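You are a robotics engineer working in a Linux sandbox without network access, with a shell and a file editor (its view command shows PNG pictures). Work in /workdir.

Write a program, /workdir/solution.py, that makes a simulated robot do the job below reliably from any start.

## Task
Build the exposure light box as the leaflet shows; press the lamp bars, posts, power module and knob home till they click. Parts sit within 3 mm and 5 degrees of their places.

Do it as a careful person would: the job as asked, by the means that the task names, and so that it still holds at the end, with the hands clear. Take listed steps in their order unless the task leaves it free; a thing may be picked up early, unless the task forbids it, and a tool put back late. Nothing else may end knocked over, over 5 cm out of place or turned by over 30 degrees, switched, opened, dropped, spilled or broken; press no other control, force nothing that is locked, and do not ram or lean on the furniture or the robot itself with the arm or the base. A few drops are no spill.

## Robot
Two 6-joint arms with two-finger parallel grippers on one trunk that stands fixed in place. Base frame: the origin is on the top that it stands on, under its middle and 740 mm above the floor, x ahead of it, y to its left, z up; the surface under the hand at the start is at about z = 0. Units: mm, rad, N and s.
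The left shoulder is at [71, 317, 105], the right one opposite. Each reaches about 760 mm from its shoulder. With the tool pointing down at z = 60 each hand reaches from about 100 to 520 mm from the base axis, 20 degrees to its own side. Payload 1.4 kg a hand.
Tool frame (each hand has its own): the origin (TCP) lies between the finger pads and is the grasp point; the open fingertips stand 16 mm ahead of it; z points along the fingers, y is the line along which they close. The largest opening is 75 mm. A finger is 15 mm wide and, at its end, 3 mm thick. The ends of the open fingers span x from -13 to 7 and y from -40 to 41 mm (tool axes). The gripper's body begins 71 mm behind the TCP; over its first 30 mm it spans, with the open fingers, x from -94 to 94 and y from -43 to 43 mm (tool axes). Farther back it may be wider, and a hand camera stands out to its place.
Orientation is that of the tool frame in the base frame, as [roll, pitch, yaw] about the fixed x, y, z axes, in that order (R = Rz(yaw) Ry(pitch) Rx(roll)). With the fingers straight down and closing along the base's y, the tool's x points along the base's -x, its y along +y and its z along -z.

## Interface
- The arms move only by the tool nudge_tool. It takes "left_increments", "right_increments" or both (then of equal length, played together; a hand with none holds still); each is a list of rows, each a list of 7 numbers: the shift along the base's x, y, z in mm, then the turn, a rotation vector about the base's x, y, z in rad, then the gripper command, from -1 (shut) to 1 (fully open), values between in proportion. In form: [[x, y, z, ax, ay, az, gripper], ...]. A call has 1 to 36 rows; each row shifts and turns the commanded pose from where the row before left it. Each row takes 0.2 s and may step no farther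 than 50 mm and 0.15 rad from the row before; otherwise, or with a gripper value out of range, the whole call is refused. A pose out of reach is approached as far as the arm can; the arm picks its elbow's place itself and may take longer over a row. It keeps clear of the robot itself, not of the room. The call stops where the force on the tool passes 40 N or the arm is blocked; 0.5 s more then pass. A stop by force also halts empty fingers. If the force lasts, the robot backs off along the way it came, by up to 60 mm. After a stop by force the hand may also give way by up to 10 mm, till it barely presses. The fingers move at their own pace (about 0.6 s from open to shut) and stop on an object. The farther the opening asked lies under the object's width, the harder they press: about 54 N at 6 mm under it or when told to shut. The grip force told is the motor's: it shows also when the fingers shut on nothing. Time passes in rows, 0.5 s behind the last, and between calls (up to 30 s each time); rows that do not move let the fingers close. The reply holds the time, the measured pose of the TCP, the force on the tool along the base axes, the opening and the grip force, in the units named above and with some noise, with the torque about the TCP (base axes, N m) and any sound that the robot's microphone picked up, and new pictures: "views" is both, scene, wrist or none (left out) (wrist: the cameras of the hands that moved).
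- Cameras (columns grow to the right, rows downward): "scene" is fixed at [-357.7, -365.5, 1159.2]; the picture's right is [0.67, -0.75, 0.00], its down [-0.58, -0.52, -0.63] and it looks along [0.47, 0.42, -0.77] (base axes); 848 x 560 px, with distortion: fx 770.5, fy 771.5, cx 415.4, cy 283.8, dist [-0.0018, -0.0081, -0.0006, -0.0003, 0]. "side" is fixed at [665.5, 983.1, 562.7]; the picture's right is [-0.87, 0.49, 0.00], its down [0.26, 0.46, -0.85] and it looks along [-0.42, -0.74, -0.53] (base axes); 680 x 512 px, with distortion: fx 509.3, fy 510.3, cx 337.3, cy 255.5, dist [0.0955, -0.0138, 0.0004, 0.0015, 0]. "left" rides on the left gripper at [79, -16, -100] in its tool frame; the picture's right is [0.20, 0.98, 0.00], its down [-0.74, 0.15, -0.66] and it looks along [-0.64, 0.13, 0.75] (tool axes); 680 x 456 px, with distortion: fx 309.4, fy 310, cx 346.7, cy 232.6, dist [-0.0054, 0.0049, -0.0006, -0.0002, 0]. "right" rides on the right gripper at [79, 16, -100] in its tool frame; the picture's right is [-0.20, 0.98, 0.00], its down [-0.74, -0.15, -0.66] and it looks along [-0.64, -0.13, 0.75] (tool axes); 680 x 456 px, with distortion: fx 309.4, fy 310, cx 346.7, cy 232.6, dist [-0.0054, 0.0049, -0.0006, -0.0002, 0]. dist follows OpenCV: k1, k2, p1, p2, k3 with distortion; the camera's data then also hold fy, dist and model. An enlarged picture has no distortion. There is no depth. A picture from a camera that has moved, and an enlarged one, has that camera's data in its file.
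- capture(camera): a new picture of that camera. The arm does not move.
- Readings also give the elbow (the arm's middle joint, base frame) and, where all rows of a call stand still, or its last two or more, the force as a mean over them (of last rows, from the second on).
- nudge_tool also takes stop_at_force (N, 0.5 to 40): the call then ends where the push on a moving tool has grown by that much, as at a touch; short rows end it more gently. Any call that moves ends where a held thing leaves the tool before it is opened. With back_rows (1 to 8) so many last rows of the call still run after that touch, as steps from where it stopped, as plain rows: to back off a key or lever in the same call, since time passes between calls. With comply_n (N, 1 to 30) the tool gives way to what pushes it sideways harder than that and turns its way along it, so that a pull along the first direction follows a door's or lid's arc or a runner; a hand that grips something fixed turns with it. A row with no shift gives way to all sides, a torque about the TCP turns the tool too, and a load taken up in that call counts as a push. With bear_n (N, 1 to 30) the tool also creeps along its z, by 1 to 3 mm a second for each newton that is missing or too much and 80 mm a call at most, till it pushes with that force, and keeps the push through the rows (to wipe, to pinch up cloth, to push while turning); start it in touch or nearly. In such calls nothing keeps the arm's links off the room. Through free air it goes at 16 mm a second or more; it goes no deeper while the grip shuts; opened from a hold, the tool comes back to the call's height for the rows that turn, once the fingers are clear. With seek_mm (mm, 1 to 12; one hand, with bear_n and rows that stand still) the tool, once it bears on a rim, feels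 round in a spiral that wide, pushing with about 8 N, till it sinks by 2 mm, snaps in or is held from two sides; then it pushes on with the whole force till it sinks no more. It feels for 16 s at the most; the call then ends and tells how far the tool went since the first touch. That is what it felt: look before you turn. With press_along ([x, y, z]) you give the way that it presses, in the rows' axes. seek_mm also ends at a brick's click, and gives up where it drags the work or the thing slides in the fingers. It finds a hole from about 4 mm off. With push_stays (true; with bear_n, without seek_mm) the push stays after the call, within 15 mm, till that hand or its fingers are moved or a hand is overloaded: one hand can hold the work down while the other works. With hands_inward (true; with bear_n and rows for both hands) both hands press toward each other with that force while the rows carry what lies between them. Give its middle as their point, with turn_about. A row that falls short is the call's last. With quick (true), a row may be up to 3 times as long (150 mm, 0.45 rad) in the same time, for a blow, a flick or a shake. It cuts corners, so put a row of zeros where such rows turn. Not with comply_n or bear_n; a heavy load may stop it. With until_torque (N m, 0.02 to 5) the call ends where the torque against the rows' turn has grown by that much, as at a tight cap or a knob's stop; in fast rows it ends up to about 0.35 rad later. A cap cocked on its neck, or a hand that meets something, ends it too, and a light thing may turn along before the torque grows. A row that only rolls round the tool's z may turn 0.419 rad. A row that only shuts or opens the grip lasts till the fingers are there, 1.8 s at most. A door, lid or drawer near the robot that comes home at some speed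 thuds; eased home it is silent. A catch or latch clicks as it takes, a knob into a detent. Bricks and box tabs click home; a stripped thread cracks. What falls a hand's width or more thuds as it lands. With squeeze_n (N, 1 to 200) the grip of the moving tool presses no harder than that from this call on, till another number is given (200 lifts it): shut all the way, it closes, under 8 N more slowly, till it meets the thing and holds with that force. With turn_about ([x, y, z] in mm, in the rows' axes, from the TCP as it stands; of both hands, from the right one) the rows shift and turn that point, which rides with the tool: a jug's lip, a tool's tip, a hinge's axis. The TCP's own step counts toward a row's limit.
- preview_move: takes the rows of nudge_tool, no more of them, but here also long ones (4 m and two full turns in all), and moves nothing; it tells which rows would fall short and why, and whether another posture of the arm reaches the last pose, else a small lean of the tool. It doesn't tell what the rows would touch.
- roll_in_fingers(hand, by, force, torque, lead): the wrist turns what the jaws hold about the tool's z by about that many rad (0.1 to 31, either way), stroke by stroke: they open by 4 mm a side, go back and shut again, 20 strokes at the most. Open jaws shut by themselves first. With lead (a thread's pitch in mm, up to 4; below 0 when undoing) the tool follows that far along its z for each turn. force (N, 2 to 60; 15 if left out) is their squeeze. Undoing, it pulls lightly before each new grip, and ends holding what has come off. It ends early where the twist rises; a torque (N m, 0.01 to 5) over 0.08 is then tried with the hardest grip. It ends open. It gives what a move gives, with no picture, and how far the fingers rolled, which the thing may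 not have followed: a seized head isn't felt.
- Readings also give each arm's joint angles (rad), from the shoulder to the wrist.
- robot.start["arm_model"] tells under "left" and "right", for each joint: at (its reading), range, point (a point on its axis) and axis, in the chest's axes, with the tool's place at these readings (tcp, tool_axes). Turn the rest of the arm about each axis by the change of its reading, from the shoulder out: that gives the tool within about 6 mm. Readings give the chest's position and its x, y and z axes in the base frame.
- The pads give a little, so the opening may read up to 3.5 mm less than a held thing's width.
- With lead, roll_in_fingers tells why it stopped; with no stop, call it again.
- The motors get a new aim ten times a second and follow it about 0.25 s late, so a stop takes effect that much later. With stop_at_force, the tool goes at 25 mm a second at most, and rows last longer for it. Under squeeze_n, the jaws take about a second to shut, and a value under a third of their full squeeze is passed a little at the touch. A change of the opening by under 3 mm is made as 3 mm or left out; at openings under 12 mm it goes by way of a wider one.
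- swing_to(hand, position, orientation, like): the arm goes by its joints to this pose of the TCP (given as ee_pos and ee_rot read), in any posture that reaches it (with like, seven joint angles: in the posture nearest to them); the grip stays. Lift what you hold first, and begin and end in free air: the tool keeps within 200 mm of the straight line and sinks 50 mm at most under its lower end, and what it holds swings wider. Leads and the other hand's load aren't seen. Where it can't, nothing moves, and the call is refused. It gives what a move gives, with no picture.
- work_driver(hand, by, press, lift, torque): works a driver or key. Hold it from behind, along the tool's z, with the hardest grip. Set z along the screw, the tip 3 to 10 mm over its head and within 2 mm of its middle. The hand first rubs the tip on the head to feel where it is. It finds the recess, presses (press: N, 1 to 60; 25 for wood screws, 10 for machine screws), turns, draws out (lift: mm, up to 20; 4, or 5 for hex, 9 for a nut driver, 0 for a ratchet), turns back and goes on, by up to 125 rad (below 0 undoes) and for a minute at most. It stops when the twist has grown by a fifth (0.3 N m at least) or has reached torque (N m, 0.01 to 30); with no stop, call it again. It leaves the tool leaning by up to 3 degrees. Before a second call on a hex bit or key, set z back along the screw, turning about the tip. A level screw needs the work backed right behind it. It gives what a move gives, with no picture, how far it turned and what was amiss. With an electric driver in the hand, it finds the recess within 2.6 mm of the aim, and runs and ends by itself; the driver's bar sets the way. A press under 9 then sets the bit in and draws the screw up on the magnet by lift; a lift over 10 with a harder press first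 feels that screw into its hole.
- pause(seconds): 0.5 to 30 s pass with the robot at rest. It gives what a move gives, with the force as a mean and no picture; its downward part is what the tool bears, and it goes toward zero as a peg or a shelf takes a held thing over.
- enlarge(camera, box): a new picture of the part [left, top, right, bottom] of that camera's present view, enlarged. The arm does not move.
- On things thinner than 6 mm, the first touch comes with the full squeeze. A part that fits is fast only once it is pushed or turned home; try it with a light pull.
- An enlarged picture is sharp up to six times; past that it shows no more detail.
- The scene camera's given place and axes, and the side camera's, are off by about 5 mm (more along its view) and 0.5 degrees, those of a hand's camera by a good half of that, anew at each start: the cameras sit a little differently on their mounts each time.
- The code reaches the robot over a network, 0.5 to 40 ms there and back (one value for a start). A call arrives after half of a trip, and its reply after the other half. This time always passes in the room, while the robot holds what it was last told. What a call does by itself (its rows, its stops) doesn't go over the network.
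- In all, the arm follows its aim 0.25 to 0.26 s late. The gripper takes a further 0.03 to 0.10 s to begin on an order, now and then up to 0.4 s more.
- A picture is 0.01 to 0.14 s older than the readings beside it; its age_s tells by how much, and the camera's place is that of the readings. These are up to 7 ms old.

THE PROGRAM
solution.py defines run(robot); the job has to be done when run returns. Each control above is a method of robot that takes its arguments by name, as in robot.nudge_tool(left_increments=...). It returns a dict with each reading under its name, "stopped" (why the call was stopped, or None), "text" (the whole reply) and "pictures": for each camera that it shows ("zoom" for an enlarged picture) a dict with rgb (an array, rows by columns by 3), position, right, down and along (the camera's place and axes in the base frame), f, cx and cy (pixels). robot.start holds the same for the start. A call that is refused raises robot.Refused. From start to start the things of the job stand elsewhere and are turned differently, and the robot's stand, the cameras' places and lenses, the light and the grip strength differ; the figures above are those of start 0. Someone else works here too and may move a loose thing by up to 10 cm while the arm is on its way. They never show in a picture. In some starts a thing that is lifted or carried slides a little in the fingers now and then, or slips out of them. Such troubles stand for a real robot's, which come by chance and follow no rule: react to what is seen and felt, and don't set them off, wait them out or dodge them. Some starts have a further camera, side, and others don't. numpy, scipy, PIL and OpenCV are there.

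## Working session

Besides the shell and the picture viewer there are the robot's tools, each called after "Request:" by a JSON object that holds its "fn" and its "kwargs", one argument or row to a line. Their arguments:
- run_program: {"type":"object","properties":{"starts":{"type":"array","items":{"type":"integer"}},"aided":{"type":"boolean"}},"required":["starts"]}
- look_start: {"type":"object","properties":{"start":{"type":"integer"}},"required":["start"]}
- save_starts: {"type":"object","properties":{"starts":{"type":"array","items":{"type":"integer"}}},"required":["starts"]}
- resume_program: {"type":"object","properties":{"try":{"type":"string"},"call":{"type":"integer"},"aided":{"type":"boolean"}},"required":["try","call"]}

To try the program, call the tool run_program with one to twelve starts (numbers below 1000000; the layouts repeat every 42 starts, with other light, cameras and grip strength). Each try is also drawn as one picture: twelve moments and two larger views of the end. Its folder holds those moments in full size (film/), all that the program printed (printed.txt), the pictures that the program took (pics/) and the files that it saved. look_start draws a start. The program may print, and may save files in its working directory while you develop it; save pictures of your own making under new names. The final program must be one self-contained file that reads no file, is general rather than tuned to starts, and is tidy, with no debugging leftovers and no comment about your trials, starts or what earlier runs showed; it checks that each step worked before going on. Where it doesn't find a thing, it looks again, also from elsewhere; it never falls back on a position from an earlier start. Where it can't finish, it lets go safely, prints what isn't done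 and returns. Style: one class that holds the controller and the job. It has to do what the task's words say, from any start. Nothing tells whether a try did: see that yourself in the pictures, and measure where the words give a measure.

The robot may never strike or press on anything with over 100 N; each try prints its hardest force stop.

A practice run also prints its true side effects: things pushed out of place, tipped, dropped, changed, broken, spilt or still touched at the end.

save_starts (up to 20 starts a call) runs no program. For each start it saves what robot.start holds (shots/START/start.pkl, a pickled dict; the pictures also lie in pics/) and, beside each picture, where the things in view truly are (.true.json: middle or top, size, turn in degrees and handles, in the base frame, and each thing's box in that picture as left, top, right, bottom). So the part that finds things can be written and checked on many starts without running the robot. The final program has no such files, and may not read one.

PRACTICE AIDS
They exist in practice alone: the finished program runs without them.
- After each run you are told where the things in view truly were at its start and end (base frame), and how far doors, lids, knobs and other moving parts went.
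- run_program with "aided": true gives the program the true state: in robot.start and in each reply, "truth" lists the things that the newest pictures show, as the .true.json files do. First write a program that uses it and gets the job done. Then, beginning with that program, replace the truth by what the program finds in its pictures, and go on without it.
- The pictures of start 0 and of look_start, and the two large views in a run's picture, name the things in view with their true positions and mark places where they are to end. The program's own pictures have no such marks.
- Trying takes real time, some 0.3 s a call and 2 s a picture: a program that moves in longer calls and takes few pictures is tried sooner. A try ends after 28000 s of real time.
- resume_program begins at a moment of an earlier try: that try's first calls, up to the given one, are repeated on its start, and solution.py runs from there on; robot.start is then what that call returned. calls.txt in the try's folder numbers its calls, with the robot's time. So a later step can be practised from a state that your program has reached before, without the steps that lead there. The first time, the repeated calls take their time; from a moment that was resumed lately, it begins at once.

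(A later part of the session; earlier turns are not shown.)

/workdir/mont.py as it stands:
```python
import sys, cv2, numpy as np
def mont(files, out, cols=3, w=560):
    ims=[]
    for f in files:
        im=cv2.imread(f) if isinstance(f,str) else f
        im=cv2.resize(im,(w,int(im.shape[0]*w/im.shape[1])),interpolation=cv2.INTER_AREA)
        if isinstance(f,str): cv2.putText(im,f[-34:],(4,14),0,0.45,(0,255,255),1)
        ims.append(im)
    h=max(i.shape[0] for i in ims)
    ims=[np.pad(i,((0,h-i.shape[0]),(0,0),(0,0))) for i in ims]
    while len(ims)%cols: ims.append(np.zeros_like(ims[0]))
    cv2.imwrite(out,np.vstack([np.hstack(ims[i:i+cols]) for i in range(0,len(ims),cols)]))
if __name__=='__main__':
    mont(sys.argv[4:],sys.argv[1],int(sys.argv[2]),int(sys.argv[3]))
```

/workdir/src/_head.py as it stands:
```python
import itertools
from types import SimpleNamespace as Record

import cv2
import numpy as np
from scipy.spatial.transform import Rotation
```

```bash
cd /workdir && cat src/c_kit.py src/d_vision.py lib.py rec.py
```

```text
# ---------------------------------------------------------------- the kit
# Kit axes: the origin is on the table under the middle of the box, x runs along the lamp slots, y to the back.

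MAT_TOP, PLATE_TOP, POST_TOP = 9.0, 29.0, 89.0
MAT = solid(0, -68.5, 0, MAT_TOP, 890, 333)
TABLE = solid(0, -100, -40, 0, 1500, 800)
SLOTS = (54, 18, -18, -54)
CORNERS = ((-105, 80), (105, 80), (-105, -80), (105, -80))
POCKET, SHAFT = (-55, -120), (70, -120)
LEAFLET = (pose((0, 115, 0), rot(EX * -0.52)), np.array([solid(0, 40, 0, 300, 420, 80)]))
POST_PITCH, WALL_PITCH = 55, 34


def plate_shape():
    top = rim(0, -25, PLATE_TOP, 240, 240, tone=DARKER, step=4)
    edges = [top[0], top[1], top[3]] + rim(*POCKET, PLATE_TOP, 71.9, 29.6, wall=-1, tone=DARKER)
    for y in SLOTS:
        edges += rim(0, y, PLATE_TOP, 152, 17.8, wall=-1, tone=DARKER, step=4)
        for x in (-64, 64):
            edges += rim(x, y, 24.6, 8, 8, wall=0, tone=DARKER, step=1.5)
    for x, y in CORNERS:
        edges += rim(x, y, PLATE_TOP, 11, 11, wall=-1, tone=DARKER, step=2)
    boxes = [solid(0, y, MAT_TOP, PLATE_TOP, 240, 18) for y in (-72, -36, 0, 36, 72)]
    boxes += [solid(x, -25, MAT_TOP, PLATE_TOP, 44, 240) for x in (-98, 98)]
    return shape(edges, boxes + [solid(0, -25, MAT_TOP, 24, 240, 240)])


def bar_shape():
    edges = block(0, 0, 0, 15, 150, 16)
    for k in range(-3, 4):
        edges += rim(21 * k, 0, 16, 6.1, 6.1, tone=DARKER, step=1.5, trim=0.7)
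    return shape(edges, [solid(0, 0, 0, 15, 150, 16)])


def module_shape():
    edges = block(0, 0, 0, 24, 70, 28, step=2)
    for k in range(-4, 5):
        edges += rim(6 * k, 0, 24, 2.35, 20.3, wall=0, tone=DARKER, step=4, trim=0.6)
    return shape(edges, [solid(0, 0, 0, 24, 70, 28)])


def knob_shape():
    edges = ring(0, 0, 0, 15, up=-1) + ring(0, 0, 19.5, 13.85) + barrel(0, 0, 0, 15, 15)
    edges += ring(0, 0, 0, 3.4, wall=-1, up=-1, tone=DARKER)
    return shape(edges, [solid(0, 0, 0, 19.5, 19.5, 19.5), solid(0, 0, 0, 19, 26, 9), solid(0, 0, 0, 19, 9, 26)])


def post_shape():
    edges = barrel(0, 0, 73, 78, 3, step=1.2) + ring(0, 0, 81.2, 1.8) + block(0, 0, 0, 12, 10, 10, step=2)[4:]
    boxes = [solid(0, 0, 0, 12, 10, 10), solid(0, 0, 12, 72, 8, 8), solid(0, 0, 72, 81, 4.4, 4.4)]
    for i, j in itertools.product((-6.375, 6.375), repeat=2):
        edges += block(i, j, 12, 72, 7.25, 7.25, step=2.2)
        boxes.append(solid(i, j, 12, 72, 7.25, 7.25))
    return shape(edges, boxes)


def wall_shape(length):
    return shape(block(0, 0, 0, 59, length, 4, step=2.5, trim=0.6), [solid(0, 0, 0, 59, length, 4)])


def glass_shape():
    edges = block(0, 0, 0, 15.5, 230, 180, step=4) + rim(0, 0, 15.5, 192.1, 142.2, wall=-1, step=4)
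    edges += rim(0, 0, 3, 192.1, 142.2, wall=-1, step=12)
    for x, y in CORNERS:
        edges += ring(x, y, 15.5, 3.8, wall=-1, tone=DARKER)
    return shape(edges, [solid(0, y, 0, 15.5, 230, 19) for y in (-80.5, 80.5)]
                 + [solid(x, 0, 0, 15.5, 19, 180) for x in (-105.5, 105.5)])


def lid_shape():
    edges = block(0, 0, 6, 14, 189, 139) + block(0, 0, 14, 37.4, 69.3, 13.4, step=2, trim=3)
    return shape(edges, [solid(0, 0, 0, 14, 189, 139), solid(0, 0, 14, 37.4, 69.3, 13.4)])


def grouped(members):
    """One shape out of several, given as (shape, shift)."""
    edges = [np.c_[f.points + d, f.along, f.face, f.other, f.tone, f.smooth] for f, d in members]
    return shape(edges, np.vstack([f.boxes + np.r_[d, 0, 0, 0] for f, d in members]))


def ramp(value, low, high):
    return np.clip((value - low) / (high - low), 0, 1)


def colour_share(name, rgb):
    """How much colours, with the plate's white at 1, look like the named one (0 to 1)."""
    r, g, b = np.moveaxis(np.log(rgb + 0.03), -1, 0)
    if name == 'purple':
        return ramp(b - g, 0.15, 0.35) * ramp(r - g, 0.0, 0.12)
    if name == 'green':
        return ramp(g - r, 0.2, 0.4) * ramp(g - b, 0.1, 0.3) * (0.4 + 0.6 * ramp((g - b) - 0.5 * (g - r), -0.05, 0.08))
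    if name == 'red':
        return ramp(r - g, 0.5, 0.8) * ramp(g - b, 0.55, 0.3) * ramp(r - b, 0.3, 0.6)
    if name == 'orange':
        return ramp(r - g, 0.3, 0.5) * ramp(g - b, 0.35, 0.65)
    if name == 'wood':
        return ramp(r - b, 0.15, 0.3) * ramp(r - g, 0.55, 0.4) * ramp(r - g, -0.02, 0.06)
    grey = ramp(np.maximum(np.abs(r - g), np.abs(b - g)), 0.3, 0.15)
    if name == 'white':
        return grey * ramp(g, -0.65, -0.35)
    if name == 'black':
        return grey * ramp(g, -0.7, -1.0) * ramp(r + b - 2 * g, -0.16, -0.03)
    if name == 'grey':
        return grey * ramp(g, -1.5, -1.1) * ramp(g, 0.05, -0.1) * ramp(r + b - 2 * g, -0.1, -0.02)
    return ramp(np.maximum(np.abs(r - g), np.abs(b - g)), 0.5, 0.3) * ramp(g, -2.2, -1.5) * ramp(r - g, -0.15, -0.05)


# ---------------------------------------------------------------- the gripper

FINGER_Z = (-62, -50, -38, -25, 0, 16)
FINGER_BACK = (-94, -94, -65, -45, -21, -7)
FINGER_THICK = (23, 23, 17.5, 12.5, 6.5, 3)
FINGER_FRONT, FULL_OPEN = 6.5, 75.0
PAD = np.array([0.0, 0.0, 11.0])


def hand_balls():
    """The gripper as balls in tool axes: x, y, z, radius, and how each moves with half of the opening."""
    balls = []
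    for z in (14.5, 10, 4, -4, -14, -26, -40, -54):
        back, r = np.interp(z, FINGER_Z, FINGER_BACK), np.interp(z, FINGER_Z, FINGER_THICK) / 2
        for x, side in itertools.product(np.linspace(back + r, FINGER_FRONT - r, 3 if z > -20 else 4), (-1, 1)):
            balls.append((x, side * r, z, r, side))
    balls += [(x, y, -76, 14, 0) for x in (-83, -57, -31, -5) for y in (-32, 0, 32)]
    balls += [(-44, 0, z, 32, 0) for z in (-108, -138, -168)] + [(-82, 0, -100, 17, 0)]
    return np.array(balls + [(x, 0, -117, 15, 0) for x in (10, 35, 60)] + [(88, y, -110, 17, 0) for y in (-17, 17)])


HAND = hand_balls()
HAND_CORE = np.flatnonzero(HAND[:, 3] > 6).tolist() + [0, 1, 4, 5]
ARM_BALLS = ([(0, (0, 0, 30), 50), (1, (0, 0, 0), 52)] + [(1, (0, 0, z), 40) for z in (60, 110, 160, 210)]
             + [(2, (0, 0, 0), 54)] + [(2, (x, 0, 58), 38) for x in (45, 95, 145, 195, 245)]
             + [(3, (35, 0, 45), 36), (3, (72, 0, 68), 42)])


def robot_balls(hand, q, opening):
    """Middles and radii of the balls that cover an arm (first those of the gripper), and the tool's pose."""
    places, turns, T = chain(hand, q)
    local = HAND[:, :3] + np.outer(HAND[:, 4], EY) * opening / 2
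    arm = np.stack([places[..., j, :] + turns[..., j, :, :] @ np.array(at, float) for j, at, _ in ARM_BALLS], -2)
    middles = np.concatenate([local @ np.swapaxes(T[..., :3, :3], -1, -2) + T[..., None, :3, 3], arm], -2)
    return middles, np.r_[HAND[:, 3], [b[2] for b in ARM_BALLS]], T


def box_distance(P, box):
    d = np.abs(P - box[:3]) - box[3:]
    return np.sqrt((np.maximum(d, 0) ** 2).sum(-1)) + np.minimum(d.max(-1), 0)


def skin(boxes, step=22):
    """Points all over boxes."""
    return np.vstack([list(itertools.product(*[np.linspace(c - h, c + h, int(2 * h / step) + 2)
                                               for c, h in zip(b[:3], b[3:])])) for b in boxes])


def grasps_on(hull, box, axis, spots, weight=0.0, lean=np.pi, penalty=0.0):
    """Ways to pinch a box of a part across one axis, with the pads' ends at the given spots."""
    box, close = np.array(box), np.eye(3)[axis]
    pad = np.array([(x, 0, z) for z in np.arange(-9, 16, 2.0) for x in np.arange(-20.5, FINGER_FRONT, 2.0)
                    if x > np.interp(z, FINGER_Z, FINGER_BACK)])
    body = HAND[HAND[:, 2] < -50]
    found = []
    for spot, angle, side in itertools.product(spots, np.radians(np.arange(-170, 181, 10)), (1, -1)):
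        z = rot(close * angle) @ (-EZ if axis < 2 else EY)
        R = np.array([np.cross(close * side, z), close * side, z]).T
        G = pose(np.array(spot) - R @ PAD, R)
        touch = carry(G, pad)[box_distance(carry(G, pad), box) < 0]
        if abs(angle) > lean or len(touch) < 14:
            continue
        if min((box_distance(carry(G, body[:, :3]), b) - body[:, 3]).min() for b in hull) > 3:
            lever = touch.mean(0) - box[:3]
            cost = 25 / len(touch) + 0.7 * angle ** 2 * (axis < 2) + weight * np.hypot(*lever[:2]) + penalty
            found.append(np.r_[G.ravel(), 2 * box[3 + axis], cost])
    return found


def kind(name, form, colour, seats, entry, clicks, grasps, hull=None, turns=2, rests=(), play=1.0):
    """A sort of part. entry: how far it goes into its seat; turns: its symmetry; rests: how else it can lie."""
    hull = form.boxes if hull is None else np.array(hull)
    g = np.array([row for how in grasps for row in grasps_on(hull, *how)])
    return Record(name=name, form=form, colour=colour, seats=[flat(*s) for s in seats], entry=entry, clicks=clicks,
                  hull=hull, skin=skin(hull), middle=(skin(hull).min(0) + skin(hull).max(0)) / 2, play=play,
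                  grasps=g[:, :16].reshape(-1, 4, 4), widths=g[:, 16], costs=g[:, 17],
                  turns=[flat(0, 0, 0, 2 * np.pi * k / turns) for k in range(turns)],
                  rests=[np.eye(3)] + [rot(EX * np.pi / 2 * k) for k in rests])


def kit_kinds():
    """The parts in the leaflet's order."""
    bar, module, glass, lid = bar_shape(), module_shape(), glass_shape(), lid_shape()
    knob, post = solid(0, 0, 0, 20, 30, 30), solid(0, 0, 12, 72, 20, 20)
    along = lambda xs, zs, y=0: [(x, y, z) for x in xs for z in zs]

    def wall(name, length, colour, seats):
        form = wall_shape(length)
        spots = along(np.linspace(-1, 1, 7) * (length / 2 - 28), (41, 51))
        return kind(name, form, colour, seats, 60, False, [(form.boxes[0], 1, spots, 0.006, 1.45)],
                    rests=(1,), play=0.75)

    return [
        kind('lamp bar', bar, 'purple', [(0, y, 24) for y in SLOTS], 5, True,
             [(bar.boxes[0], 1, along((-44, -22, 0, 22, 44), (11.5, 13, 14.5)), 0.02),
              (bar.boxes[0], 2, [(0, -5, 7.5), (0, 5, 7.5)], 0, np.pi, 1)], rests=(1, 2)),
        kind('power module', module, 'green', [(*POCKET, 24)], 5, True,
             [(module.boxes[0], 1, along((-12, 0, 12), (14, 17)), 0.03),
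              (module.boxes[0], 2, [(0, -7, 12), (0, 7, 12)], 0, np.pi, 1)], rests=(1, 2)),
        kind('timer knob', knob_shape(), 'red', [(*SHAFT, PLATE_TOP)], 14, True,
             [(knob, 1, along((0,), (9, 11.5)))], hull=[solid(0, 0, 0, 20, 29, 29)], turns=24, rests=(1, 2)),
        kind('corner post', post_shape(), 'metal', [(x, y, PLATE_TOP - 12) for x, y in CORNERS], 12, True,
             [(post, 1, along((0,), (40, 50, 60)))], turns=4, rests=(1,), play=0.5,
             hull=[post, solid(0, 0, 0, 12, 10, 10), solid(0, 0, 72, 81, 6, 6)]),
        wall('long wall', 200, 'black', [(0, y, PLATE_TOP) for y in (80, -80)]),
        wall('short wall', 150, 'orange', [(x, 0, PLATE_TOP, np.pi / 2) for x in (-105, 105)]),
        kind('glass top', glass, 'grey', [(0, 0, POST_TOP)], 9, False,
             [(glass.boxes[0], 1, along((-60, -30, 0, 30, 60), (12.5, 14, 15.5), -80.5), 0.04, 1.3),
              (glass.boxes[2], 0, [(-105.5, y, z) for y in (-40, -20, 0, 20, 40) for z in (12.5, 14, 15.5)],
               0.04, 1.3, 1)], hull=[*glass.boxes, solid(0, 0, 0, 6, 192, 142)], play=1.5),
        kind('pressure lid', lid, 'wood', [(0, 0, POST_TOP + 6)], 10, False,
             [(lid.boxes[1], 1, along((-18, 0, 18), (24, 28)), 0.03, 1.3)], play=1.5),
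    ]
# ---------------------------------------------------------------- pictures


def shot_of(picture):
    """A picture with its camera's data and its colour gradients."""
    axes = np.array([picture[k] for k in ('right', 'down', 'along')], float).T
    image = cv2.GaussianBlur(np.asarray(picture['rgb'], np.float32), (0, 0), 0.8)
    dist = picture.get('dist')
    shot = Record(pose=pose(picture['position'], Rotation.from_matrix(axes).as_matrix()), image=image,
                  focal=np.array([picture['f'], picture.get('fy') or picture['f']]),
                  centre=np.array([picture['cx'], picture['cy']]) - 0.5,
                  dist=np.zeros(5) if dist is None else np.array(dist, float),
                  size=np.array(image.shape[1::-1]), hidden=np.zeros(image.shape[:2], np.uint8),
                  gx=cv2.Sobel(image, cv2.CV_32F, 1, 0, scale=0.125), gy=cv2.Sobel(image, cv2.CV_32F, 0, 1, scale=0.125))
    shot.noise = max(0.35, float(np.percentile(np.linalg.norm(shot.gx[::3, ::3], axis=2), 40)))
    return shot


def project(shot, P):
    """Pixels of points in the camera's axes."""
    xy = P[..., :2] / np.maximum(P[..., 2:], 1.0)
    x, y = np.clip(xy[..., 0], -2, 2), np.clip(xy[..., 1], -2, 2)
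    k1, k2, p1, p2, k3 = shot.dist
    r = np.minimum(x * x + y * y, 2.2)
    bend = np.stack([2 * p1 * x * y + p2 * (r + 2 * x * x), 2 * p2 * x * y + p1 * (r + 2 * y * y)], -1)
    return (xy * (1 + r * (k1 + r * (k2 + r * k3)))[..., None] + bend) * shot.focal + shot.centre


def sample(image, uv, mode=cv2.INTER_LINEAR):
    """The image's values at pixels uv (rows, columns, 2)."""
    return cv2.remap(image, np.ascontiguousarray(np.clip(uv, -9999, 9999), np.float32), None, mode)


def in_view(shot, P, border=4):
    """Which points, in the camera's axes, lie in the picture and aren't behind the robot."""
    uv = project(shot, P)
    ok = (P[..., 2] > 25) & (uv >= border).all(-1) & (uv < shot.size - border - 1).all(-1)
    px = np.where(ok[..., None], uv + 0.5, 0).astype(int)
    return ok & (shot.hidden[px[..., 1], px[..., 0]] == 0)


def blocked(eye, P, bodies, shrink=0.25):
    """Which lines of sight from eye to the points P pass through bodies, given as (pose, boxes)."""
    hit = np.zeros(len(P), bool)
    for T, boxes in bodies:
        back = inv(T)
        o = carry(back, eye)
        d = carry(back, P) - o
        d = 1 / np.where(np.abs(d) < 1e-9, 1e-9, d)[:, None]
        mid, half = (boxes[:, :3] - o) * d, (boxes[:, 3:] - shrink) * np.abs(d)
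        near, far = (mid - half).max(-1), (mid + half).min(-1)
        hit |= ((near < far) & (far > 0) & (near < 1)).any(-1)
    return hit


def showing(shot, form, T, bodies=()):
    """Indices of the edge points of a shape at pose T that the picture should show."""
    eye = shot.pose[:3, 3]
    sight = unit(carry(inv(T), eye) - form.points)
    a, b = (sight * form.face).sum(1), (sight * form.other).sum(1)
    outline = (a * b < 0) & ((np.maximum(a, b) > 0.03) | form.smooth)
    crease = (np.minimum(a, b) >= 0) & (np.maximum(a, b) > 0.15) & ~form.smooth
    ok = (outline | crease) & (np.abs((sight * form.along).sum(1)) < 0.97)
    ok &= in_view(shot, carry(inv(shot.pose) @ T, form.points))
    i = np.flatnonzero(ok)
    return i[~blocked(eye, carry(T, form.points[i]), [(T, form.boxes), *bodies])]


def drawn(shot, form, index, T):
    """Pixels and picture normals of edge points, for the shape's pose T in the camera's axes."""
    P = carry(T, form.points[index])
    uv = project(shot, P)
    t = unit(project(shot, P + 0.2 * form.along[index] @ T[:3, :3].T) - uv)
    return uv, np.c_[-t[:, 1], t[:, 0]]


def match_edges(shot, form, index, T, reach):
    """For each edge point, the best picture edge within reach pixels across it: pixel, normal and weight."""
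    uv, normal = drawn(shot, form, index, T)
    steps = np.arange(-np.ceil(reach) - 1, np.ceil(reach) + 2)
    at = uv[:, None] + steps[:, None] * normal[:, None]
    gx, gy = sample(shot.gx, at, cv2.INTER_CUBIC), sample(shot.gy, at, cv2.INTER_CUBIC)
    nx, ny = normal[:, :1, None], normal[:, 1:, None]
    across, along = gx * nx + gy * ny, gy * nx - gx * ny
    tone = form.tone[index]
    strength = np.where(tone.any(1)[:, None], (across * tone[:, None]).sum(2), np.linalg.norm(across, axis=2))
    clean = np.maximum(strength - 1.2 * np.linalg.norm(along, axis=2) - 1.2 * shot.noise, 0)
    clean = (clean / (clean + 4 * shot.noise + 2))[:, 1:-1]
    low, mid, high = strength[:, :-2], strength[:, 1:-1], strength[:, 2:]
    clean *= (mid >= low) & (mid > high)
    k = (clean * np.exp(-0.7 * (steps[1:-1] / reach) ** 2)).argmax(1)
    i = np.arange(len(k))
    offset = steps[k + 1] + np.clip(0.5 * (high - low)[i, k] / np.maximum((2 * mid - low - high)[i, k], 1e-6), -1, 1)
    spacing = np.linalg.norm(np.diff(uv, axis=0), axis=1)
    spacing = np.minimum(np.r_[spacing, 9], np.r_[9, spacing])
    return uv + offset[:, None] * normal, normal, clean[i, k], np.minimum(spacing / 5, 1)


def fit_edges(views, spread, reaches, x=None):
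    """Fits unknowns x, of the given spread about zero, so that shapes lie on the edges in pictures.

    A view is (shot, shape, index of showing points, function from x to the shape's pose in the camera's axes).
    Gives x, its covariance, and for each view the share of its points that found an edge.
    """
    spread = np.asarray(spread, float)
    prior = np.diag(spread ** -2) if spread.ndim == 1 else inv(spread)
    x = np.zeros(len(prior)) if x is None else np.array(x, float)
    used = [v for v in views if len(v[2]) > 1]
    information = prior
    for reach in reaches if used else ():
        found = [match_edges(shot, form, index, place(x), reach) for shot, form, index, place in used]
        target, normal, quality, room = (np.concatenate(k) for k in zip(*found))

        def miss(x):
            uv = [project(shot, carry(place(x), form.points[index])) for shot, form, index, place in used]
            return ((np.vstack(uv) - target) * normal).sum(1)

        r = miss(x)
        J = np.stack([(miss(x + d) - r) / 1e-4 for d in np.eye(len(x)) * 1e-4], 1)
        step = np.zeros(len(x))
        for scale in np.geomspace(reach, max(0.5, reach / 6), 5):
            w = quality * room / (1 + ((r + J @ step) / scale) ** 2) ** 2 / max(1.0, reach / 3) ** 2
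            information = J.T @ (J * w[:, None]) + prior
            step = -np.linalg.solve(information, J.T @ (w * r) + prior @ x)
        x = x + step
    return x, inv(information), [support(shot, form, index, place(x)) for shot, form, index, place in views]


def support(shot, form, index, T, slack=1.2):
    """The share of a shape's showing edges that the picture bears out."""
    if len(index) < 2:
        return 0.0
    target, _, quality, room = match_edges(shot, form, index, T, slack + 0.5)
    off = np.linalg.norm(target - drawn(shot, form, index, T)[0], axis=1)
    return float((np.minimum(quality * 4, 1) / (1 + (off / slack) ** 4) * room).sum() / (room.sum() + 1))
import glob
for _f in ['/workdir/src/_head.py']+sorted(glob.glob('/workdir/src/[a-y]*.py')):
    exec(compile(open(_f).read(),_f,'exec'))
np.set_printoptions(precision=2,suppress=True,linewidth=170)
import pickle, json, os
def load(run):
    d=f'/workdir/runs/{run}' if os.path.isdir(f'/workdir/runs/{run}') else sorted(glob.glob(f'/workdir/runs/{run}*'))[-1]
    out=[]
    with open(d+'/log.pkl','rb') as f:
        while True:
            try: out.append(pickle.load(f))
            except Exception: break
    return out
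def dec(p):
    return dict(p,rgb=np.ascontiguousarray(cv2.imdecode(p['rgb'],1)[...,::-1])) if p['rgb'].ndim<3 else p
def overlay(shot, items, scale=2, crop=None):
    im=np.clip(shot.image[...,::-1],0,255).astype(np.uint8).copy()
    im[shot.hidden>0]=(im[shot.hidden>0]*0.75+np.array([50,0,0])).astype(np.uint8)
    im=cv2.resize(im,None,fx=scale,fy=scale,interpolation=cv2.INTER_CUBIC)
    for k,(form,idx,T) in enumerate(items):
        if len(idx)<2: continue
        uv,n=drawn(shot,form,idx,T); t,_,q,_=match_edges(shot,form,idx,T,1.7)
        for p,tt,qq in zip(uv,t,q):
            c=(0,255,0) if qq>0.15 and np.linalg.norm(p-tt)<1.2 else (0,0,255)
            cv2.circle(im,tuple(int(round(v)) for v in ((p+.5)*scale-.5)*8),8,c,-1,cv2.LINE_AA,3)
    if crop is not None: im=im[int(crop[1]*scale):int(crop[3]*scale),int(crop[0]*scale):int(crop[2]*scale)]
    return im
def readT(r,h): return pose(r[h+'_ee_pos'],Rotation.from_euler('xyz',r[h+'_ee_rot']).as_matrix())
from mont import mont
def bundle(builder, p0, items, iters=4, reach=3, fixed=(), quiet=False):
    """items: list of [shot, T_cam_obj, bodies(in object frame)]"""
    p=dict(p0); names=[k for k in p if k not in fixed]
    for it in range(iters):
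        form=builder(**p); dforms=[builder(**{**p,k:p[k]+1e-4}) for k in names]
        H=np.eye(len(names))*1e-2; g=np.zeros(len(names))
        for item in items:
            shot,T,bodies=item; shot.pose=inv(T); idx=showing(shot,form,np.eye(4),bodies)
            if len(idx)<10: continue
            x,_,s=fit_edges([(shot,form,idx,lambda x:nudged(T,x))],[10]*3+[.02]*3,(reach,reach)); T=item[1]=nudged(T,x)
            t,n,q,room=match_edges(shot,form,idx,T,reach)
            f=lambda F,TT:((project(shot,carry(TT,F.points[idx]))-t)*n).sum(1)
            r=f(form,T); w=q*room/(1+(r/(reach/2))**2)**2
            A=np.stack([(f(F,T)-r)/1e-4 for F in dforms],1); B=np.stack([(f(form,nudged(T,d))-r)/1e-4 for d in np.eye(6)*1e-4],1)
            A=A-B@np.linalg.solve(B.T@(B*w[:,None])+1e-6*np.eye(6),B.T@(A*w[:,None]))
            H+=A.T@(A*w[:,None]); g+=A.T@(w*r)
        d=-np.linalg.solve(H,g); sd=np.sqrt(np.diag(inv(H)))
        for k,dd in zip(names,d): p[k]+=dd
    if not quiet: print({k:f'{p[k]:.2f}+-{s:.2f}' for k,s in zip(names,sd)})
    return p
def true_kit(things):
    P=np.array([t['centre'][:2] for t in things if t['name']=='corner post']); Wl=np.array([t['centre'][:2] for t in things if 'wall' in t['name']])
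    a,b=np.array([399.,-100]),np.array([-285.,-166]); d=P.mean(0)-Wl.mean(0)
    yaw=np.arctan2(d[1],d[0])-np.arctan2(*(a-b)[::-1]); o=(P.mean(0)+Wl.mean(0))/2-rot(EZ*yaw)[:2,:2]@((a+b)/2)
    return flat(*o,0,yaw)
def shots(s):
    return pickle.load(open(f'/workdir/shots/{s}/start.pkl','rb')), json.load(open(f'/workdir/shots/{s}/pics/000_scene.true.json'))['things']


# ---- development recorder
import pickle as _pickle, time as _time, traceback as _tb
class _Rec:
    def __init__(s, robot):
        s.r=robot; s.start=robot.start; s.Refused=robot.Refused; s.n=0; s.f=open('log.pkl','wb'); s.put('start',{},robot.start,0)
    def put(s,name,kw,r,dt):
        if isinstance(r,dict):
            r=dict(r); r['pictures']={k:dict(p,rgb=cv2.imencode('.jpg',np.ascontiguousarray(p['rgb'][...,::-1]),[1,97,cv2.IMWRITE_JPEG_SAMPLING_FACTOR,cv2.IMWRITE_JPEG_SAMPLING_FACTOR_444])[1]) for k,p in (r.get('pictures') or {}).items()}
        _pickle.dump((s.n,name,kw,r,dt),s.f); s.f.flush(); s.n+=1
    def __getattr__(s,name):
        def call(**kw):
            t=_time.time(); r=getattr(s.r,name)(**kw); s.put(name,kw,r,_time.time()-t); return r
        return call
_run=run
def run(robot):
    _run(_Rec(robot))
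```

View /workdir/start0/pics/000_scene.png

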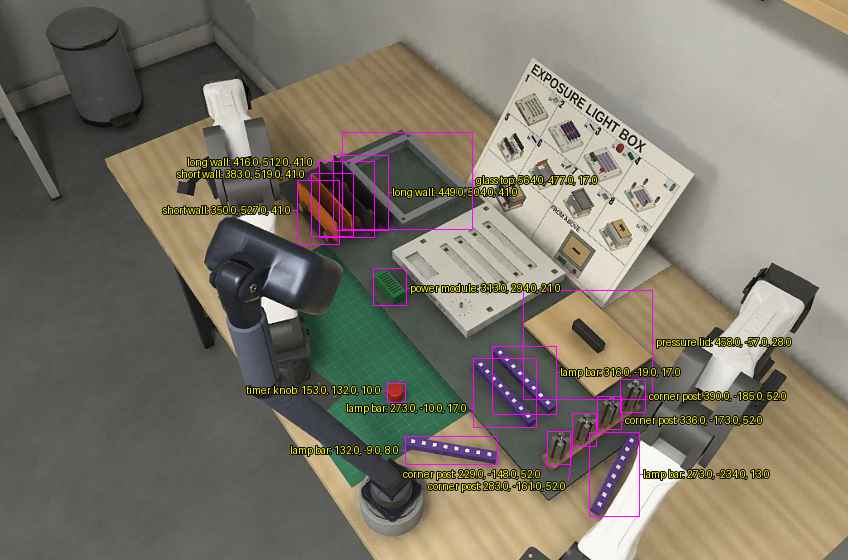

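View /workdir/start0/pics/000_side.png

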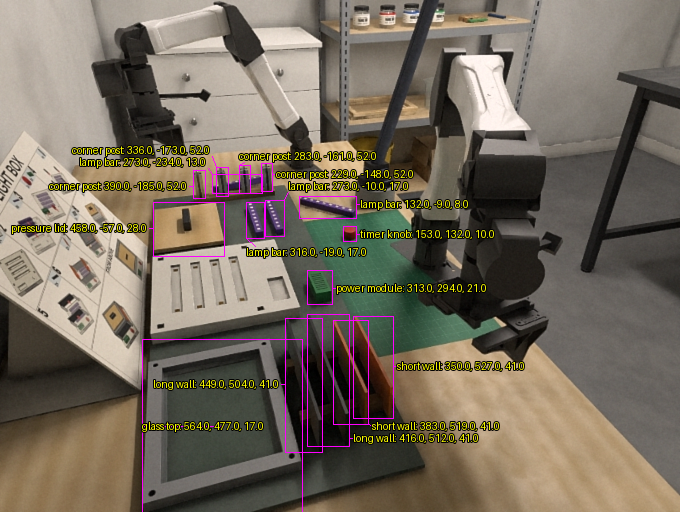

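```bash
cd /workdir && cat t2.py && cat t7.py && cat e3.py && cat mont.py && ls runs runs/006_start0 && cat runs/006_start0/printed.txt | head -60
```

```text
from lib import *
from scipy.optimize import least_squares
L=load('004')
a=shot_of(dec(L[-3][3]['pictures']['left'])); z=shot_of(dec(L[-2][3]['pictures']['zoom']))
for a,z in ((a,z),(shot_of(dec(L[0][3]['pictures']['scene'])),shot_of(dec(L[3][3]['pictures']['zoom']))),(shot_of(dec(L[0][3]['pictures']['side'])),shot_of(dec(L[5][3]['pictures']['zoom'])))):
    g=np.stack(np.meshgrid(np.arange(z.size[0]),np.arange(z.size[1])),-1); ray=np.dstack([(g-z.centre)/z.focal,np.ones(g.shape[:2])])*100
    w=sample(a.image,project(a,ray)); M=cv2.findTransformECC(cv2.GaussianBlur(z.image.mean(2),(0,0),2),w.mean(2),np.eye(2,3,dtype=np.float32),cv2.MOTION_AFFINE)[1]; print((M[:,:2]-np.eye(2)).ravel()*1000,M[:,2])
obs=pickle.load(open('obs0.pkl','rb'))
h='left'
Q=np.array([solve_arm(h,o[1])[0] for o in obs]); Qr=np.array([joints_of(h,o[0]) for o in obs]); print('q diff',(Q-Qr).mean(0)*1000,(Q-Qr).std(0)*1000)
Ms=np.array([inv(o[1])@o[2] for o in obs]); M=Ms[0]; g=np.array([gap(M,m) for m in Ms]); print('mount scatter',g.std(0)*[1,1,1,1000,1000,1000]); M=nudged(M,g.mean(0)); print(M.round(4).tolist())
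print(g*[1,1,1,1000,1000,1000])
C=np.array([o[3] for o in obs])
def grav(q):
    P,R,T=chain(h,q); ax=np.stack([R[:,j,:,JOINT_AXIS[j]] for j in range(6)],1)
    ms=[(1,(P[:,1]+P[:,2])/2,1.4),(2,(P[:,2]+P[:,3])/2,1.0),(3,(P[:,3]+P[:,4])/2,.46),(4,P[:,4]+T[:,:3,2]*15,.36),(5,P[:,4]+T[:,:3,2]*85+T[:,:3,0]*10,.75)]
    tau=np.zeros((len(q),6))
    for k,c,m in ms:
        for j in range(k+1): tau[:,j]+=(np.cross(c-P[:,j],[0,0,-9.81*m/1000])*ax[:,j]).sum(1)
    return tau
tau=grav(Q); print(tau.min(0),tau.max(0))
dirn=np.sign(np.diff(Q,axis=0,prepend=Q[:1]))
K0=flat(480.7,195.2,0,np.radians(-102.6))
def run(name,sig,Q):
    sig=np.array(sig,float)
    def res(u,full=False):
        x=u*sig
        K=nudged(K0,x[:6]); T=tool_pose(h,Q+x[6:12]+x[18:24]*tau+x[24:30]*dirn+x[30:36]*np.tanh(tau/.05)); 
        r=np.array([gap(t,K@c@inv(pose(x[12:15])@nudged(M,np.r_[0,0,0,x[15:18]]))) for t,c in zip(T,C)])
        if full: return r
        return np.r_[(r/[.3,.3,.3,.002,.002,.002]).ravel(),u]
    s=least_squares(res,np.zeros(len(sig))); r=res(s.x,True); x=s.x*sig
    print(name,'rms',r.std(0)*[1,1,1,57.3,57.3,57.3]); print('  K',x[:3],np.degrees(x[3:6]),nudged(K0,x[:6])[:3,3],'off',np.degrees(x[6:12]),'cam',x[12:15],np.degrees(x[15:18]),'\n  comp',np.degrees(x[18:24]),'dir',np.degrees(x[24:30]),'play',np.degrees(x[30:36]))
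    return r
k=[30,30,.01,1e-5,1e-5,.02];o=[.03]*6;c=[3]*3+[.006]*3;n=[1e-6]*6
for QQ in (Q,Qr,np.array([solve_arm(h,o[2]@inv(M))[0] for o in obs])):
  run('offsets',k+o+c+n+n+n,QQ)
  run('comp',k+o+c+[.01]*6+n+n,QQ)
  r=run('comp+dir+play',k+o+c+[.01]*6+[.01]*6+[.01]*6,QQ)
from lib import *
import time; t=time.time(); KINDS=kit_kinds(); print(time.time()-t,[(k.name,len(k.grasps)) for k in KINDS])
def clear(hand,q,op,bodies):
    M,r,T=robot_balls(hand,q,op); keep=np.r_[:len(HAND),len(HAND)+2:len(r)]; M=M[:,keep]; r=r[keep]; d=np.full(len(q),99.)
    for B,boxes in bodies:
        P=carry(inv(B),M)
        for b in boxes: d=np.minimum(d,(box_distance(P,np.array(b))-r).min(1))
    return d
for n in (0,2,5,6,8,11,12,13,19,21,25):
    st,th=shots(n); K=true_kit(th); bodies=[(K,[TABLE,MAT,solid(0,-25,9,29,240,240)]),(K@LEAFLET[0],LEAFLET[1])]; line=''
    for k in KINDS:
        for S in k.seats:
            s=''
            for h in SIDE:
                best=None
                for Y in k.turns:
                    T=K@S@Y@k.grasps; U=T.copy(); U[:,2,3]+=k.entry+12
                    q,m=solve_arm(h,T); ok=np.flatnonzero((m>.05)&(solve_arm(h,U)[1]>.05))
                    if len(ok): ok=ok[clear(h,q[ok],k.widths[0]+8,bodies)>1]
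                    if len(ok):
                        i=ok[k.costs[ok].argmin()]
                        if best is None or k.costs[i]<best[0]: best=(k.costs[i],np.degrees(np.arcsin(T[i][2,0])),np.abs(carry(k.grasps[i],PAD)[:2]))
                if best: s+=f'{h[0]}{best[1]:.0f}/{best[2][0]:.0f}'
            line+=(s or 'XXX')+' '; bodies.append((K@S,k.hull))
        line+='| '
    print(n,line)
def read(r,h): return pose(r[h+'_ee_pos'],Rotation.from_euler('xyz',r[h+'_ee_rot']).as_matrix())
DOWN=np.diag([-1.,1,-1])
def run(robot):
    np.set_printoptions(precision=1,suppress=True,linewidth=170)
    h='left'; cmd=read(robot.start,h); log=[]
    def show(r,tag):
        T=read(r,h); log.append((tag,robot.n-1,cmd.copy()))
        print(tag,r['t'],T[:3,3],'dq',(solve_arm(h,cmd)[0]-solve_arm(h,T)[0])*1000,r[h+'_ft_force'],r[h+'_ft_torque'],r['stopped'] or '')
    def go(T,views='none',g=-1,rate=.06,**kw):
        nonlocal cmd
        q0=solve_arm(h,cmd)[0]; q1,m=solve_arm(h,T)
        n=int(max(np.abs(q1-q0).max()/rate,1))+1; rows=[]
        for s in np.linspace(0,1,n+1)[1:]:
            N=tool_pose(h,q0+(q1-q0)*s); rows.append([*(N[:3,3]-cmd[:3,3]),*rotvec(N[:3,:3]@cmd[:3,:3].T),g]); cmd=N
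        rows=np.array(rows).tolist()
        for i in range(0,len(rows),36): r=robot.nudge_tool(left_increments=rows[i:i+36],views=views if i+36>=len(rows) else 'none',**kw)
        return r
    show(go(pose((240,600,220),rot(EZ*1.0)@rot(EY*-0.4)@DOWN)),'up')
    show(go(pose((400,240,220),rot(EY*-0.4)@DOWN)),'over')
    K=flat(497,200,0,np.radians(-102.8))
    for name,at,R in (('A',(0,-85,29),rot(EY*-0.5)@DOWN),('B',(0,-85,29),rot(EX*-0.4)@rot(EZ*1.35)@DOWN)):
        T=pose(carry(K,at)-R@[0,0,16]+EZ*15,R); show(go(shifted(T,EZ*40)),name)
        show(go(T,'wrist'),name+'0')
        for k in range(1,8): show(go(shifted(T,-EZ*(8+k*5)),'wrist',rate=.01),name+str(k))
        show(go(T,'wrist'),name+'back')
        r=go(shifted(T,-EZ*30),rate=.02,stop_at_force=4); show(r,name+'stop'); print(r['text'][:200]); 
        r=robot.nudge_tool(left_increments=[[0,0,0,0,0,0,-1]]*12,bear_n=20,views='wrist'); show(r,name+'bear'); print({k:v for k,v in r.items() if k not in robot.start})
        r=robot.nudge_tool(left_increments=[[0,0,0,0,0,0,-1]]*12,bear_n=20,seek_mm=3,press_along=[0,0,-1],views='wrist'); show(r,name+'seek'); print({k:v for k,v in r.items() if k not in robot.start})
        cmd=read(r,h); show(go(shifted(T,EZ*10),'wrist'),name+'after')
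    q=solve_arm(h,cmd)[0]
    for d in (10,2,2,2,-2,-2,-2,-2,-2,-2,-2,-2,-2,20,-20):
        q=q+d/1000*np.array([1,-1,1,-1,1,1]); show(go(tool_pose(h,q),'wrist'),f'j{d}')
    import pickle; pickle.dump(log,open('cmd.pkl','wb'))
import sys, cv2, numpy as np
def mont(files, out, cols=3, w=560):
    ims=[]
    for f in files:
        im=cv2.imread(f) if isinstance(f,str) else f
        im=cv2.resize(im,(w,int(im.shape[0]*w/im.shape[1])),interpolation=cv2.INTER_AREA)
        if isinstance(f,str): cv2.putText(im,f[-34:],(4,14),0,0.45,(0,255,255),1)
        ims.append(im)
    h=max(i.shape[0] for i in ims)
    ims=[np.pad(i,((0,h-i.shape[0]),(0,0),(0,0))) for i in ims]
    while len(ims)%cols: ims.append(np.zeros_like(ims[0]))
    cv2.imwrite(out,np.vstack([np.hstack(ims[i:i+cols]) for i in range(0,len(ims),cols)]))
if __name__=='__main__':
    mont(sys.argv[4:],sys.argv[1],int(sys.argv[2]),int(sys.argv[3]))
runs:
001_start0
004_start0
005_start12
005_start14
005_start16
005_start2
005_start28
006_start0

runs/006_start0:
calls.txt
cmd.pkl
film
film.png
log.pkl
pics
printed.txt
solution.py
up 4.0 [240.2 600.3 216.8] dq [ 0.8 -5.9 -4.7  1.6 -0.9 -2.5] [-0.1, -0.4, -0.8] [-0.02, 0.0, 0.03] 
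over 8.7 [400.  240.9 218.8] dq [-6.1  3.8 -9.7  7.1  6.9  1.3] [1.7, -1.0, 1.5] [-0.03, -0.02, -0.03] 
A 11.4 [406.7 219.5  97.7] dq [ -4.8  -7.9   9.8 -10.4   7.7  -6.4] [0.3, 0.3, 0.6] [-0.01, 0.01, 0.01] 
A0 12.6 [407.5 219.7  60.8] dq [ -6.5   0.8  10.6 -10.4   8.9  -6.2] [0.7, 0.6, 0.0] [-0.03, 0.04, 0.0] 
A1 14.3 [406.8 219.   47.2] dq [-4.   2.4  6.5 -8.   8.3 -5. ] [0.2, -0.3, 3.1] [0.03, 0.04, 0.0] 
A2 15.5 [406.9 218.9  47.1] dq [ -2.3  13.9  12.4 -19.    5.   -4.3] [-0.3, 0.1, 5.0] [-0.01, 0.05, -0.03] 
A3 16.6 [407.3 218.9  46.8] dq [ -1.7  27.8  13.6 -23.1   3.2  -5.1] [-2.7, 0.4, 5.9] [0.03, 0.04, 0.02] 
A4 17.7 [409.7 218.5  46.5] dq [ -2.2  35.5  21.  -25.8   3.1  -6.1] [-2.3, 0.9, 7.2] [0.0, 0.05, -0.03] 
A5 18.9 [411.5 218.   46.1] dq [ -1.2  45.2  25.9 -28.5   0.9  -5.1] [-4.6, 0.6, 10.7] [0.02, 0.07, -0.02] 
A6 20.0 [413.4 217.5  45.9] dq [ -0.6  55.1  31.2 -31.6  -0.1  -6.2] [-4.8, 0.7, 12.8] [0.0, 0.09, -0.02] 
A7 21.2 [417.6 217.   45.3] dq [ -0.1  61.   36.6 -24.2  -4.6  -6.7] [-5.6, 0.8, 14.6] [0.0, 0.1, 0.02] 
Aback 22.3 [404.9 220.9  55.4] dq [ -1.9   0.7 -10.8   6.1  -3.7  -7. ] [-0.5, 0.6, -0.9] [-0.01, -0.01, -0.01] 
Astop 23.8 [405.9 220.5  47.5] dq [ -2.   34.5  44.1 -76.2  -3.   -6.1] [-0.5, -0.2, 0.7] [0.02, 0.02, 0.0] stopped in row 5 (left hand): the force on the tool changed by as much as was asked; the commanded pose now lies on the row's line, as far along as the tool got
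t: 23.8
left_ee_pos: [405.9, 220.5, 47.5]
left_ee_rot: [3.136, 0.503, 3.137]
left_ft_force: [-0.5, -0.2, 0.7]
left_ft_torque: [0.02, 0.02, 0.0]
left_opening: 0.0
left_finger_force: 40.5
left_joint ang
Abear 26.8 [427.2 216.4  46. ] dq [ -8.4  -8.2  67.7  -3.6   5.6 -17.4] [-7.8, 1.1, 14.1] [-0.06, 0.08, 0.02] 
{'left_mean force': [-7.27, 0.8, 12.29], 'right_mean force': [-0.03, -0.08, 0.09], "left joints allow a turn about the tool's z of": [2.269, -1.92]}
Aseek 43.5 [427.  216.9  44.6] dq [ -8.7  63.  -64.7 167.9   5.1 -23.4] [-3.4, -0.5, 8.2] [0.02, -0.08, -0.02] 
{'left_mean force': [-1.72, 0.2, 9.04], 'right_mean force': [0.04, -0.04, -0.01], "left joints allow a turn about the tool's z of": [2.443, -1.92], 'the left tool went since the first touch': [0.2, 0.0, -0.5]}
Aafter 45.3 [395.7 222.2  47.2] dq [ -3.5 -25.6 -43.2  13.7  -0.3  17.4] [1.0, -0.4, 2.7] [0.01, -0.05, 0.03] 
B 49.4 [380.7 233.8  66.4] dq [ -83.2  -16.5 -185.8   66.2  126.8 -147.2] [-2.5, -1.7, -0.6] [0.05, -0.05, 0.0] 
B0 50.5 [382.3 231.7  50.1] dq [ -93.   -10.8 -122.5   -4.8  170.4 -145.4] [-1.0, 3.2, 8.4] [0.06, 0.06, 0.02] 
B1 52.1 [383.4 229.4  49.3] dq [-101.3    0.9 -111.5  -26.1  213.2 -142.7] [-1.8, 5.5, 13.3] [0.07, 0.04, 0.0] 
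B2 53.0 [383.7 229.   49.1] dq [-104.2   -0.2  -98.1  -46.9  225.3 -145.8] [-2.3, 5.7, 15.1] [0.07, 0.06, -0.02] 
B3 54.0 [383.9 228.7  48.7] dq [-109.6    1.8  -92.9  -58.9  243.5 -148.4] [-4.5, 5.4, 18.4] [0.59, -0.02, 0.08] 
B4 54.9 [383.9 228.6  48.5] dq [-109.3    9.   -83.   -75.8  243.6 -148.1] [-3.5, 4.9, 21.1] [0.89, 0.01, 0.02] 
B5 55.8 [383.9 228.6  48.3] dq [-109.3   16.4  -73.3  -92.9  243.6 -148.1] [-3.9, 7.2, 25.2] [1.22, 0.05, 0.0] 
B6 56.8 [384.1 228.4  48.2] dq [-108.6   23.9  -63.2 -110.   243.7 -147.3] [-4.6, 5.5, 27.8] [1.51, -0.03, 0.04] 
B7 57.7 [383.4 228.5  46.5] dq [-109.5   27.4  -56.1 -126.7  244.3 -148.2] [-4.3, 7.4, 29.1] [1.9, 0.0, -0.02] 
Bback 58.9 [384.  228.2  49.9] dq [ -99.8  -26.9 -129.8    7.3  221.3 -148.2] [0.3, 3.1, 8.5] [-0.03, 0.0, -0.02] 
Bstop 59.9 [383.7 226.5  54.1] dq [-102.1   17.   -61.8 -110.7  241.9 -147.3] [-0.5, -0.4, 0.6] [-0.08, 0.0, 0.01] stopped in row 3 (left hand): the force on the tool changed by as much as was asked; the commanded pose now lies on the row's line, as far along as the tool got
t: 59.9
left_ee_pos: [383.7, 226.5, 54.1]
left_ee_rot: [-3.029, -0.656, -1.819]
left_ft_force: [-0.5, -0.4, 0.6]
left_ft_torque: [-0.08, 0.0, 0.01]
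left_opening: 0.0
left_finger_force: 40.4
left_joint
Bbear 63.0 [389.5 215.3  49.9] dq [ -74.6   38.4 -113.1   -9.5  265.2  -75.1] [-0.6, 9.7, 16.0] [0.97, 0.05, 0.03] 
{'left_mean force': [-0.72, 7.53, 12.78], 'right_mean force': [0.17, 0.0, -0.05], "left joints allow a turn about the tool's z of": [3.491, -0.698]}
Bseek 79.7 [389.5 219.   48.7] dq [ -83.1   60.6 -140.6   27.4  255.9  -75.4] [0.1, -1.1, 7.9] [-0.07, -0.05, 0.02] 
{'left_mean force': [-0.37, 0.91, 9.72], 'right_mean force': [-0.06, 0.02, -0.01], "left joints allow a turn about the tool's z of": [3.491, -0.698], 'the left tool went since the first touch': [-0.1, 0.2, 0.0]}
Bafter 81.3 [395.4 226.1  50.1] dq [ 11.8   5.5 -71.5  10.5 -48.3  24.4] [-1.6, -1.5, 3.5] [-0.06, 0.01, 0.05] 
j10 82.2 [396.6 230.   49.7] dq [ 19.1  -0.2 -60.2   5.1 -58.2  28.4] [-1.2, -1.9, 4.6] [-0.02, 0.03, -0.01] 
j2 83.2 [396.5 229.9  49.7] dq [ 21.   -2.1 -58.6   3.2 -55.3  30.2] [0.3, -1.3, 3.7] [-0.04, 0.07, 0.01] 
j2 84.1 [397.  231.3  49.8] dq [ 20.1  -3.7 -55.6   1.7 -55.8  30. ] [-0.4, -1.7, 4.5] [-0.05, 0.02, 0.01] 
j2 85.0 [397.4 233.2  49.8] dq [ 17.9  -3.7 -54.8   2.4 -56.9  28.2] [-0.8, -0.8, 4.2] [-0.1, 0.04, 0.01] 
j-2 86.0 [397.5 233.1  49.7] dq [ 16.2  -2.1 -56.6   4.7 -58.8  26.5] [-0.6, -0.5, 4.4] [-0.08, 0.0, 0.01] 
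j-2 86.9 [397.5 233.1  49.7] dq [ 14.4  -1.4 -56.8   4.2 -61.5  26.9] [0.4, -0.2, 5.7] [-0.03, 0.04, 0.01] 
j-2 87.9 [397.5 233.   49.8] dq [ 12.6   1.6 -59.8   7.  -63.3  27.1] [-1.6, -0.6, 4.2] [-0.05, 0.0, -0.02] 
j-2 88.8 [397.2 232.2  49.5] dq [ 13.    6.  -66.   12.6 -65.9  29.9] [-0.9, -1.1, 4.9] [0.01, 0.01, -0.04] 
j-2 89.8 [397.3 233.   49.7] dq [  7.9   7.5 -67.3  14.1 -65.8  23. ] [-0.9, -1.3, 4.1] [0.01, 0.03, 0.0] 
j-2 90.7 [397.3 232.8  49.7] dq [  6.7   7.9 -67.1  13.7 -68.3  21.2] [-1.5, -0.5, 5.3] [0.0, 0.02, 0.01] 
```

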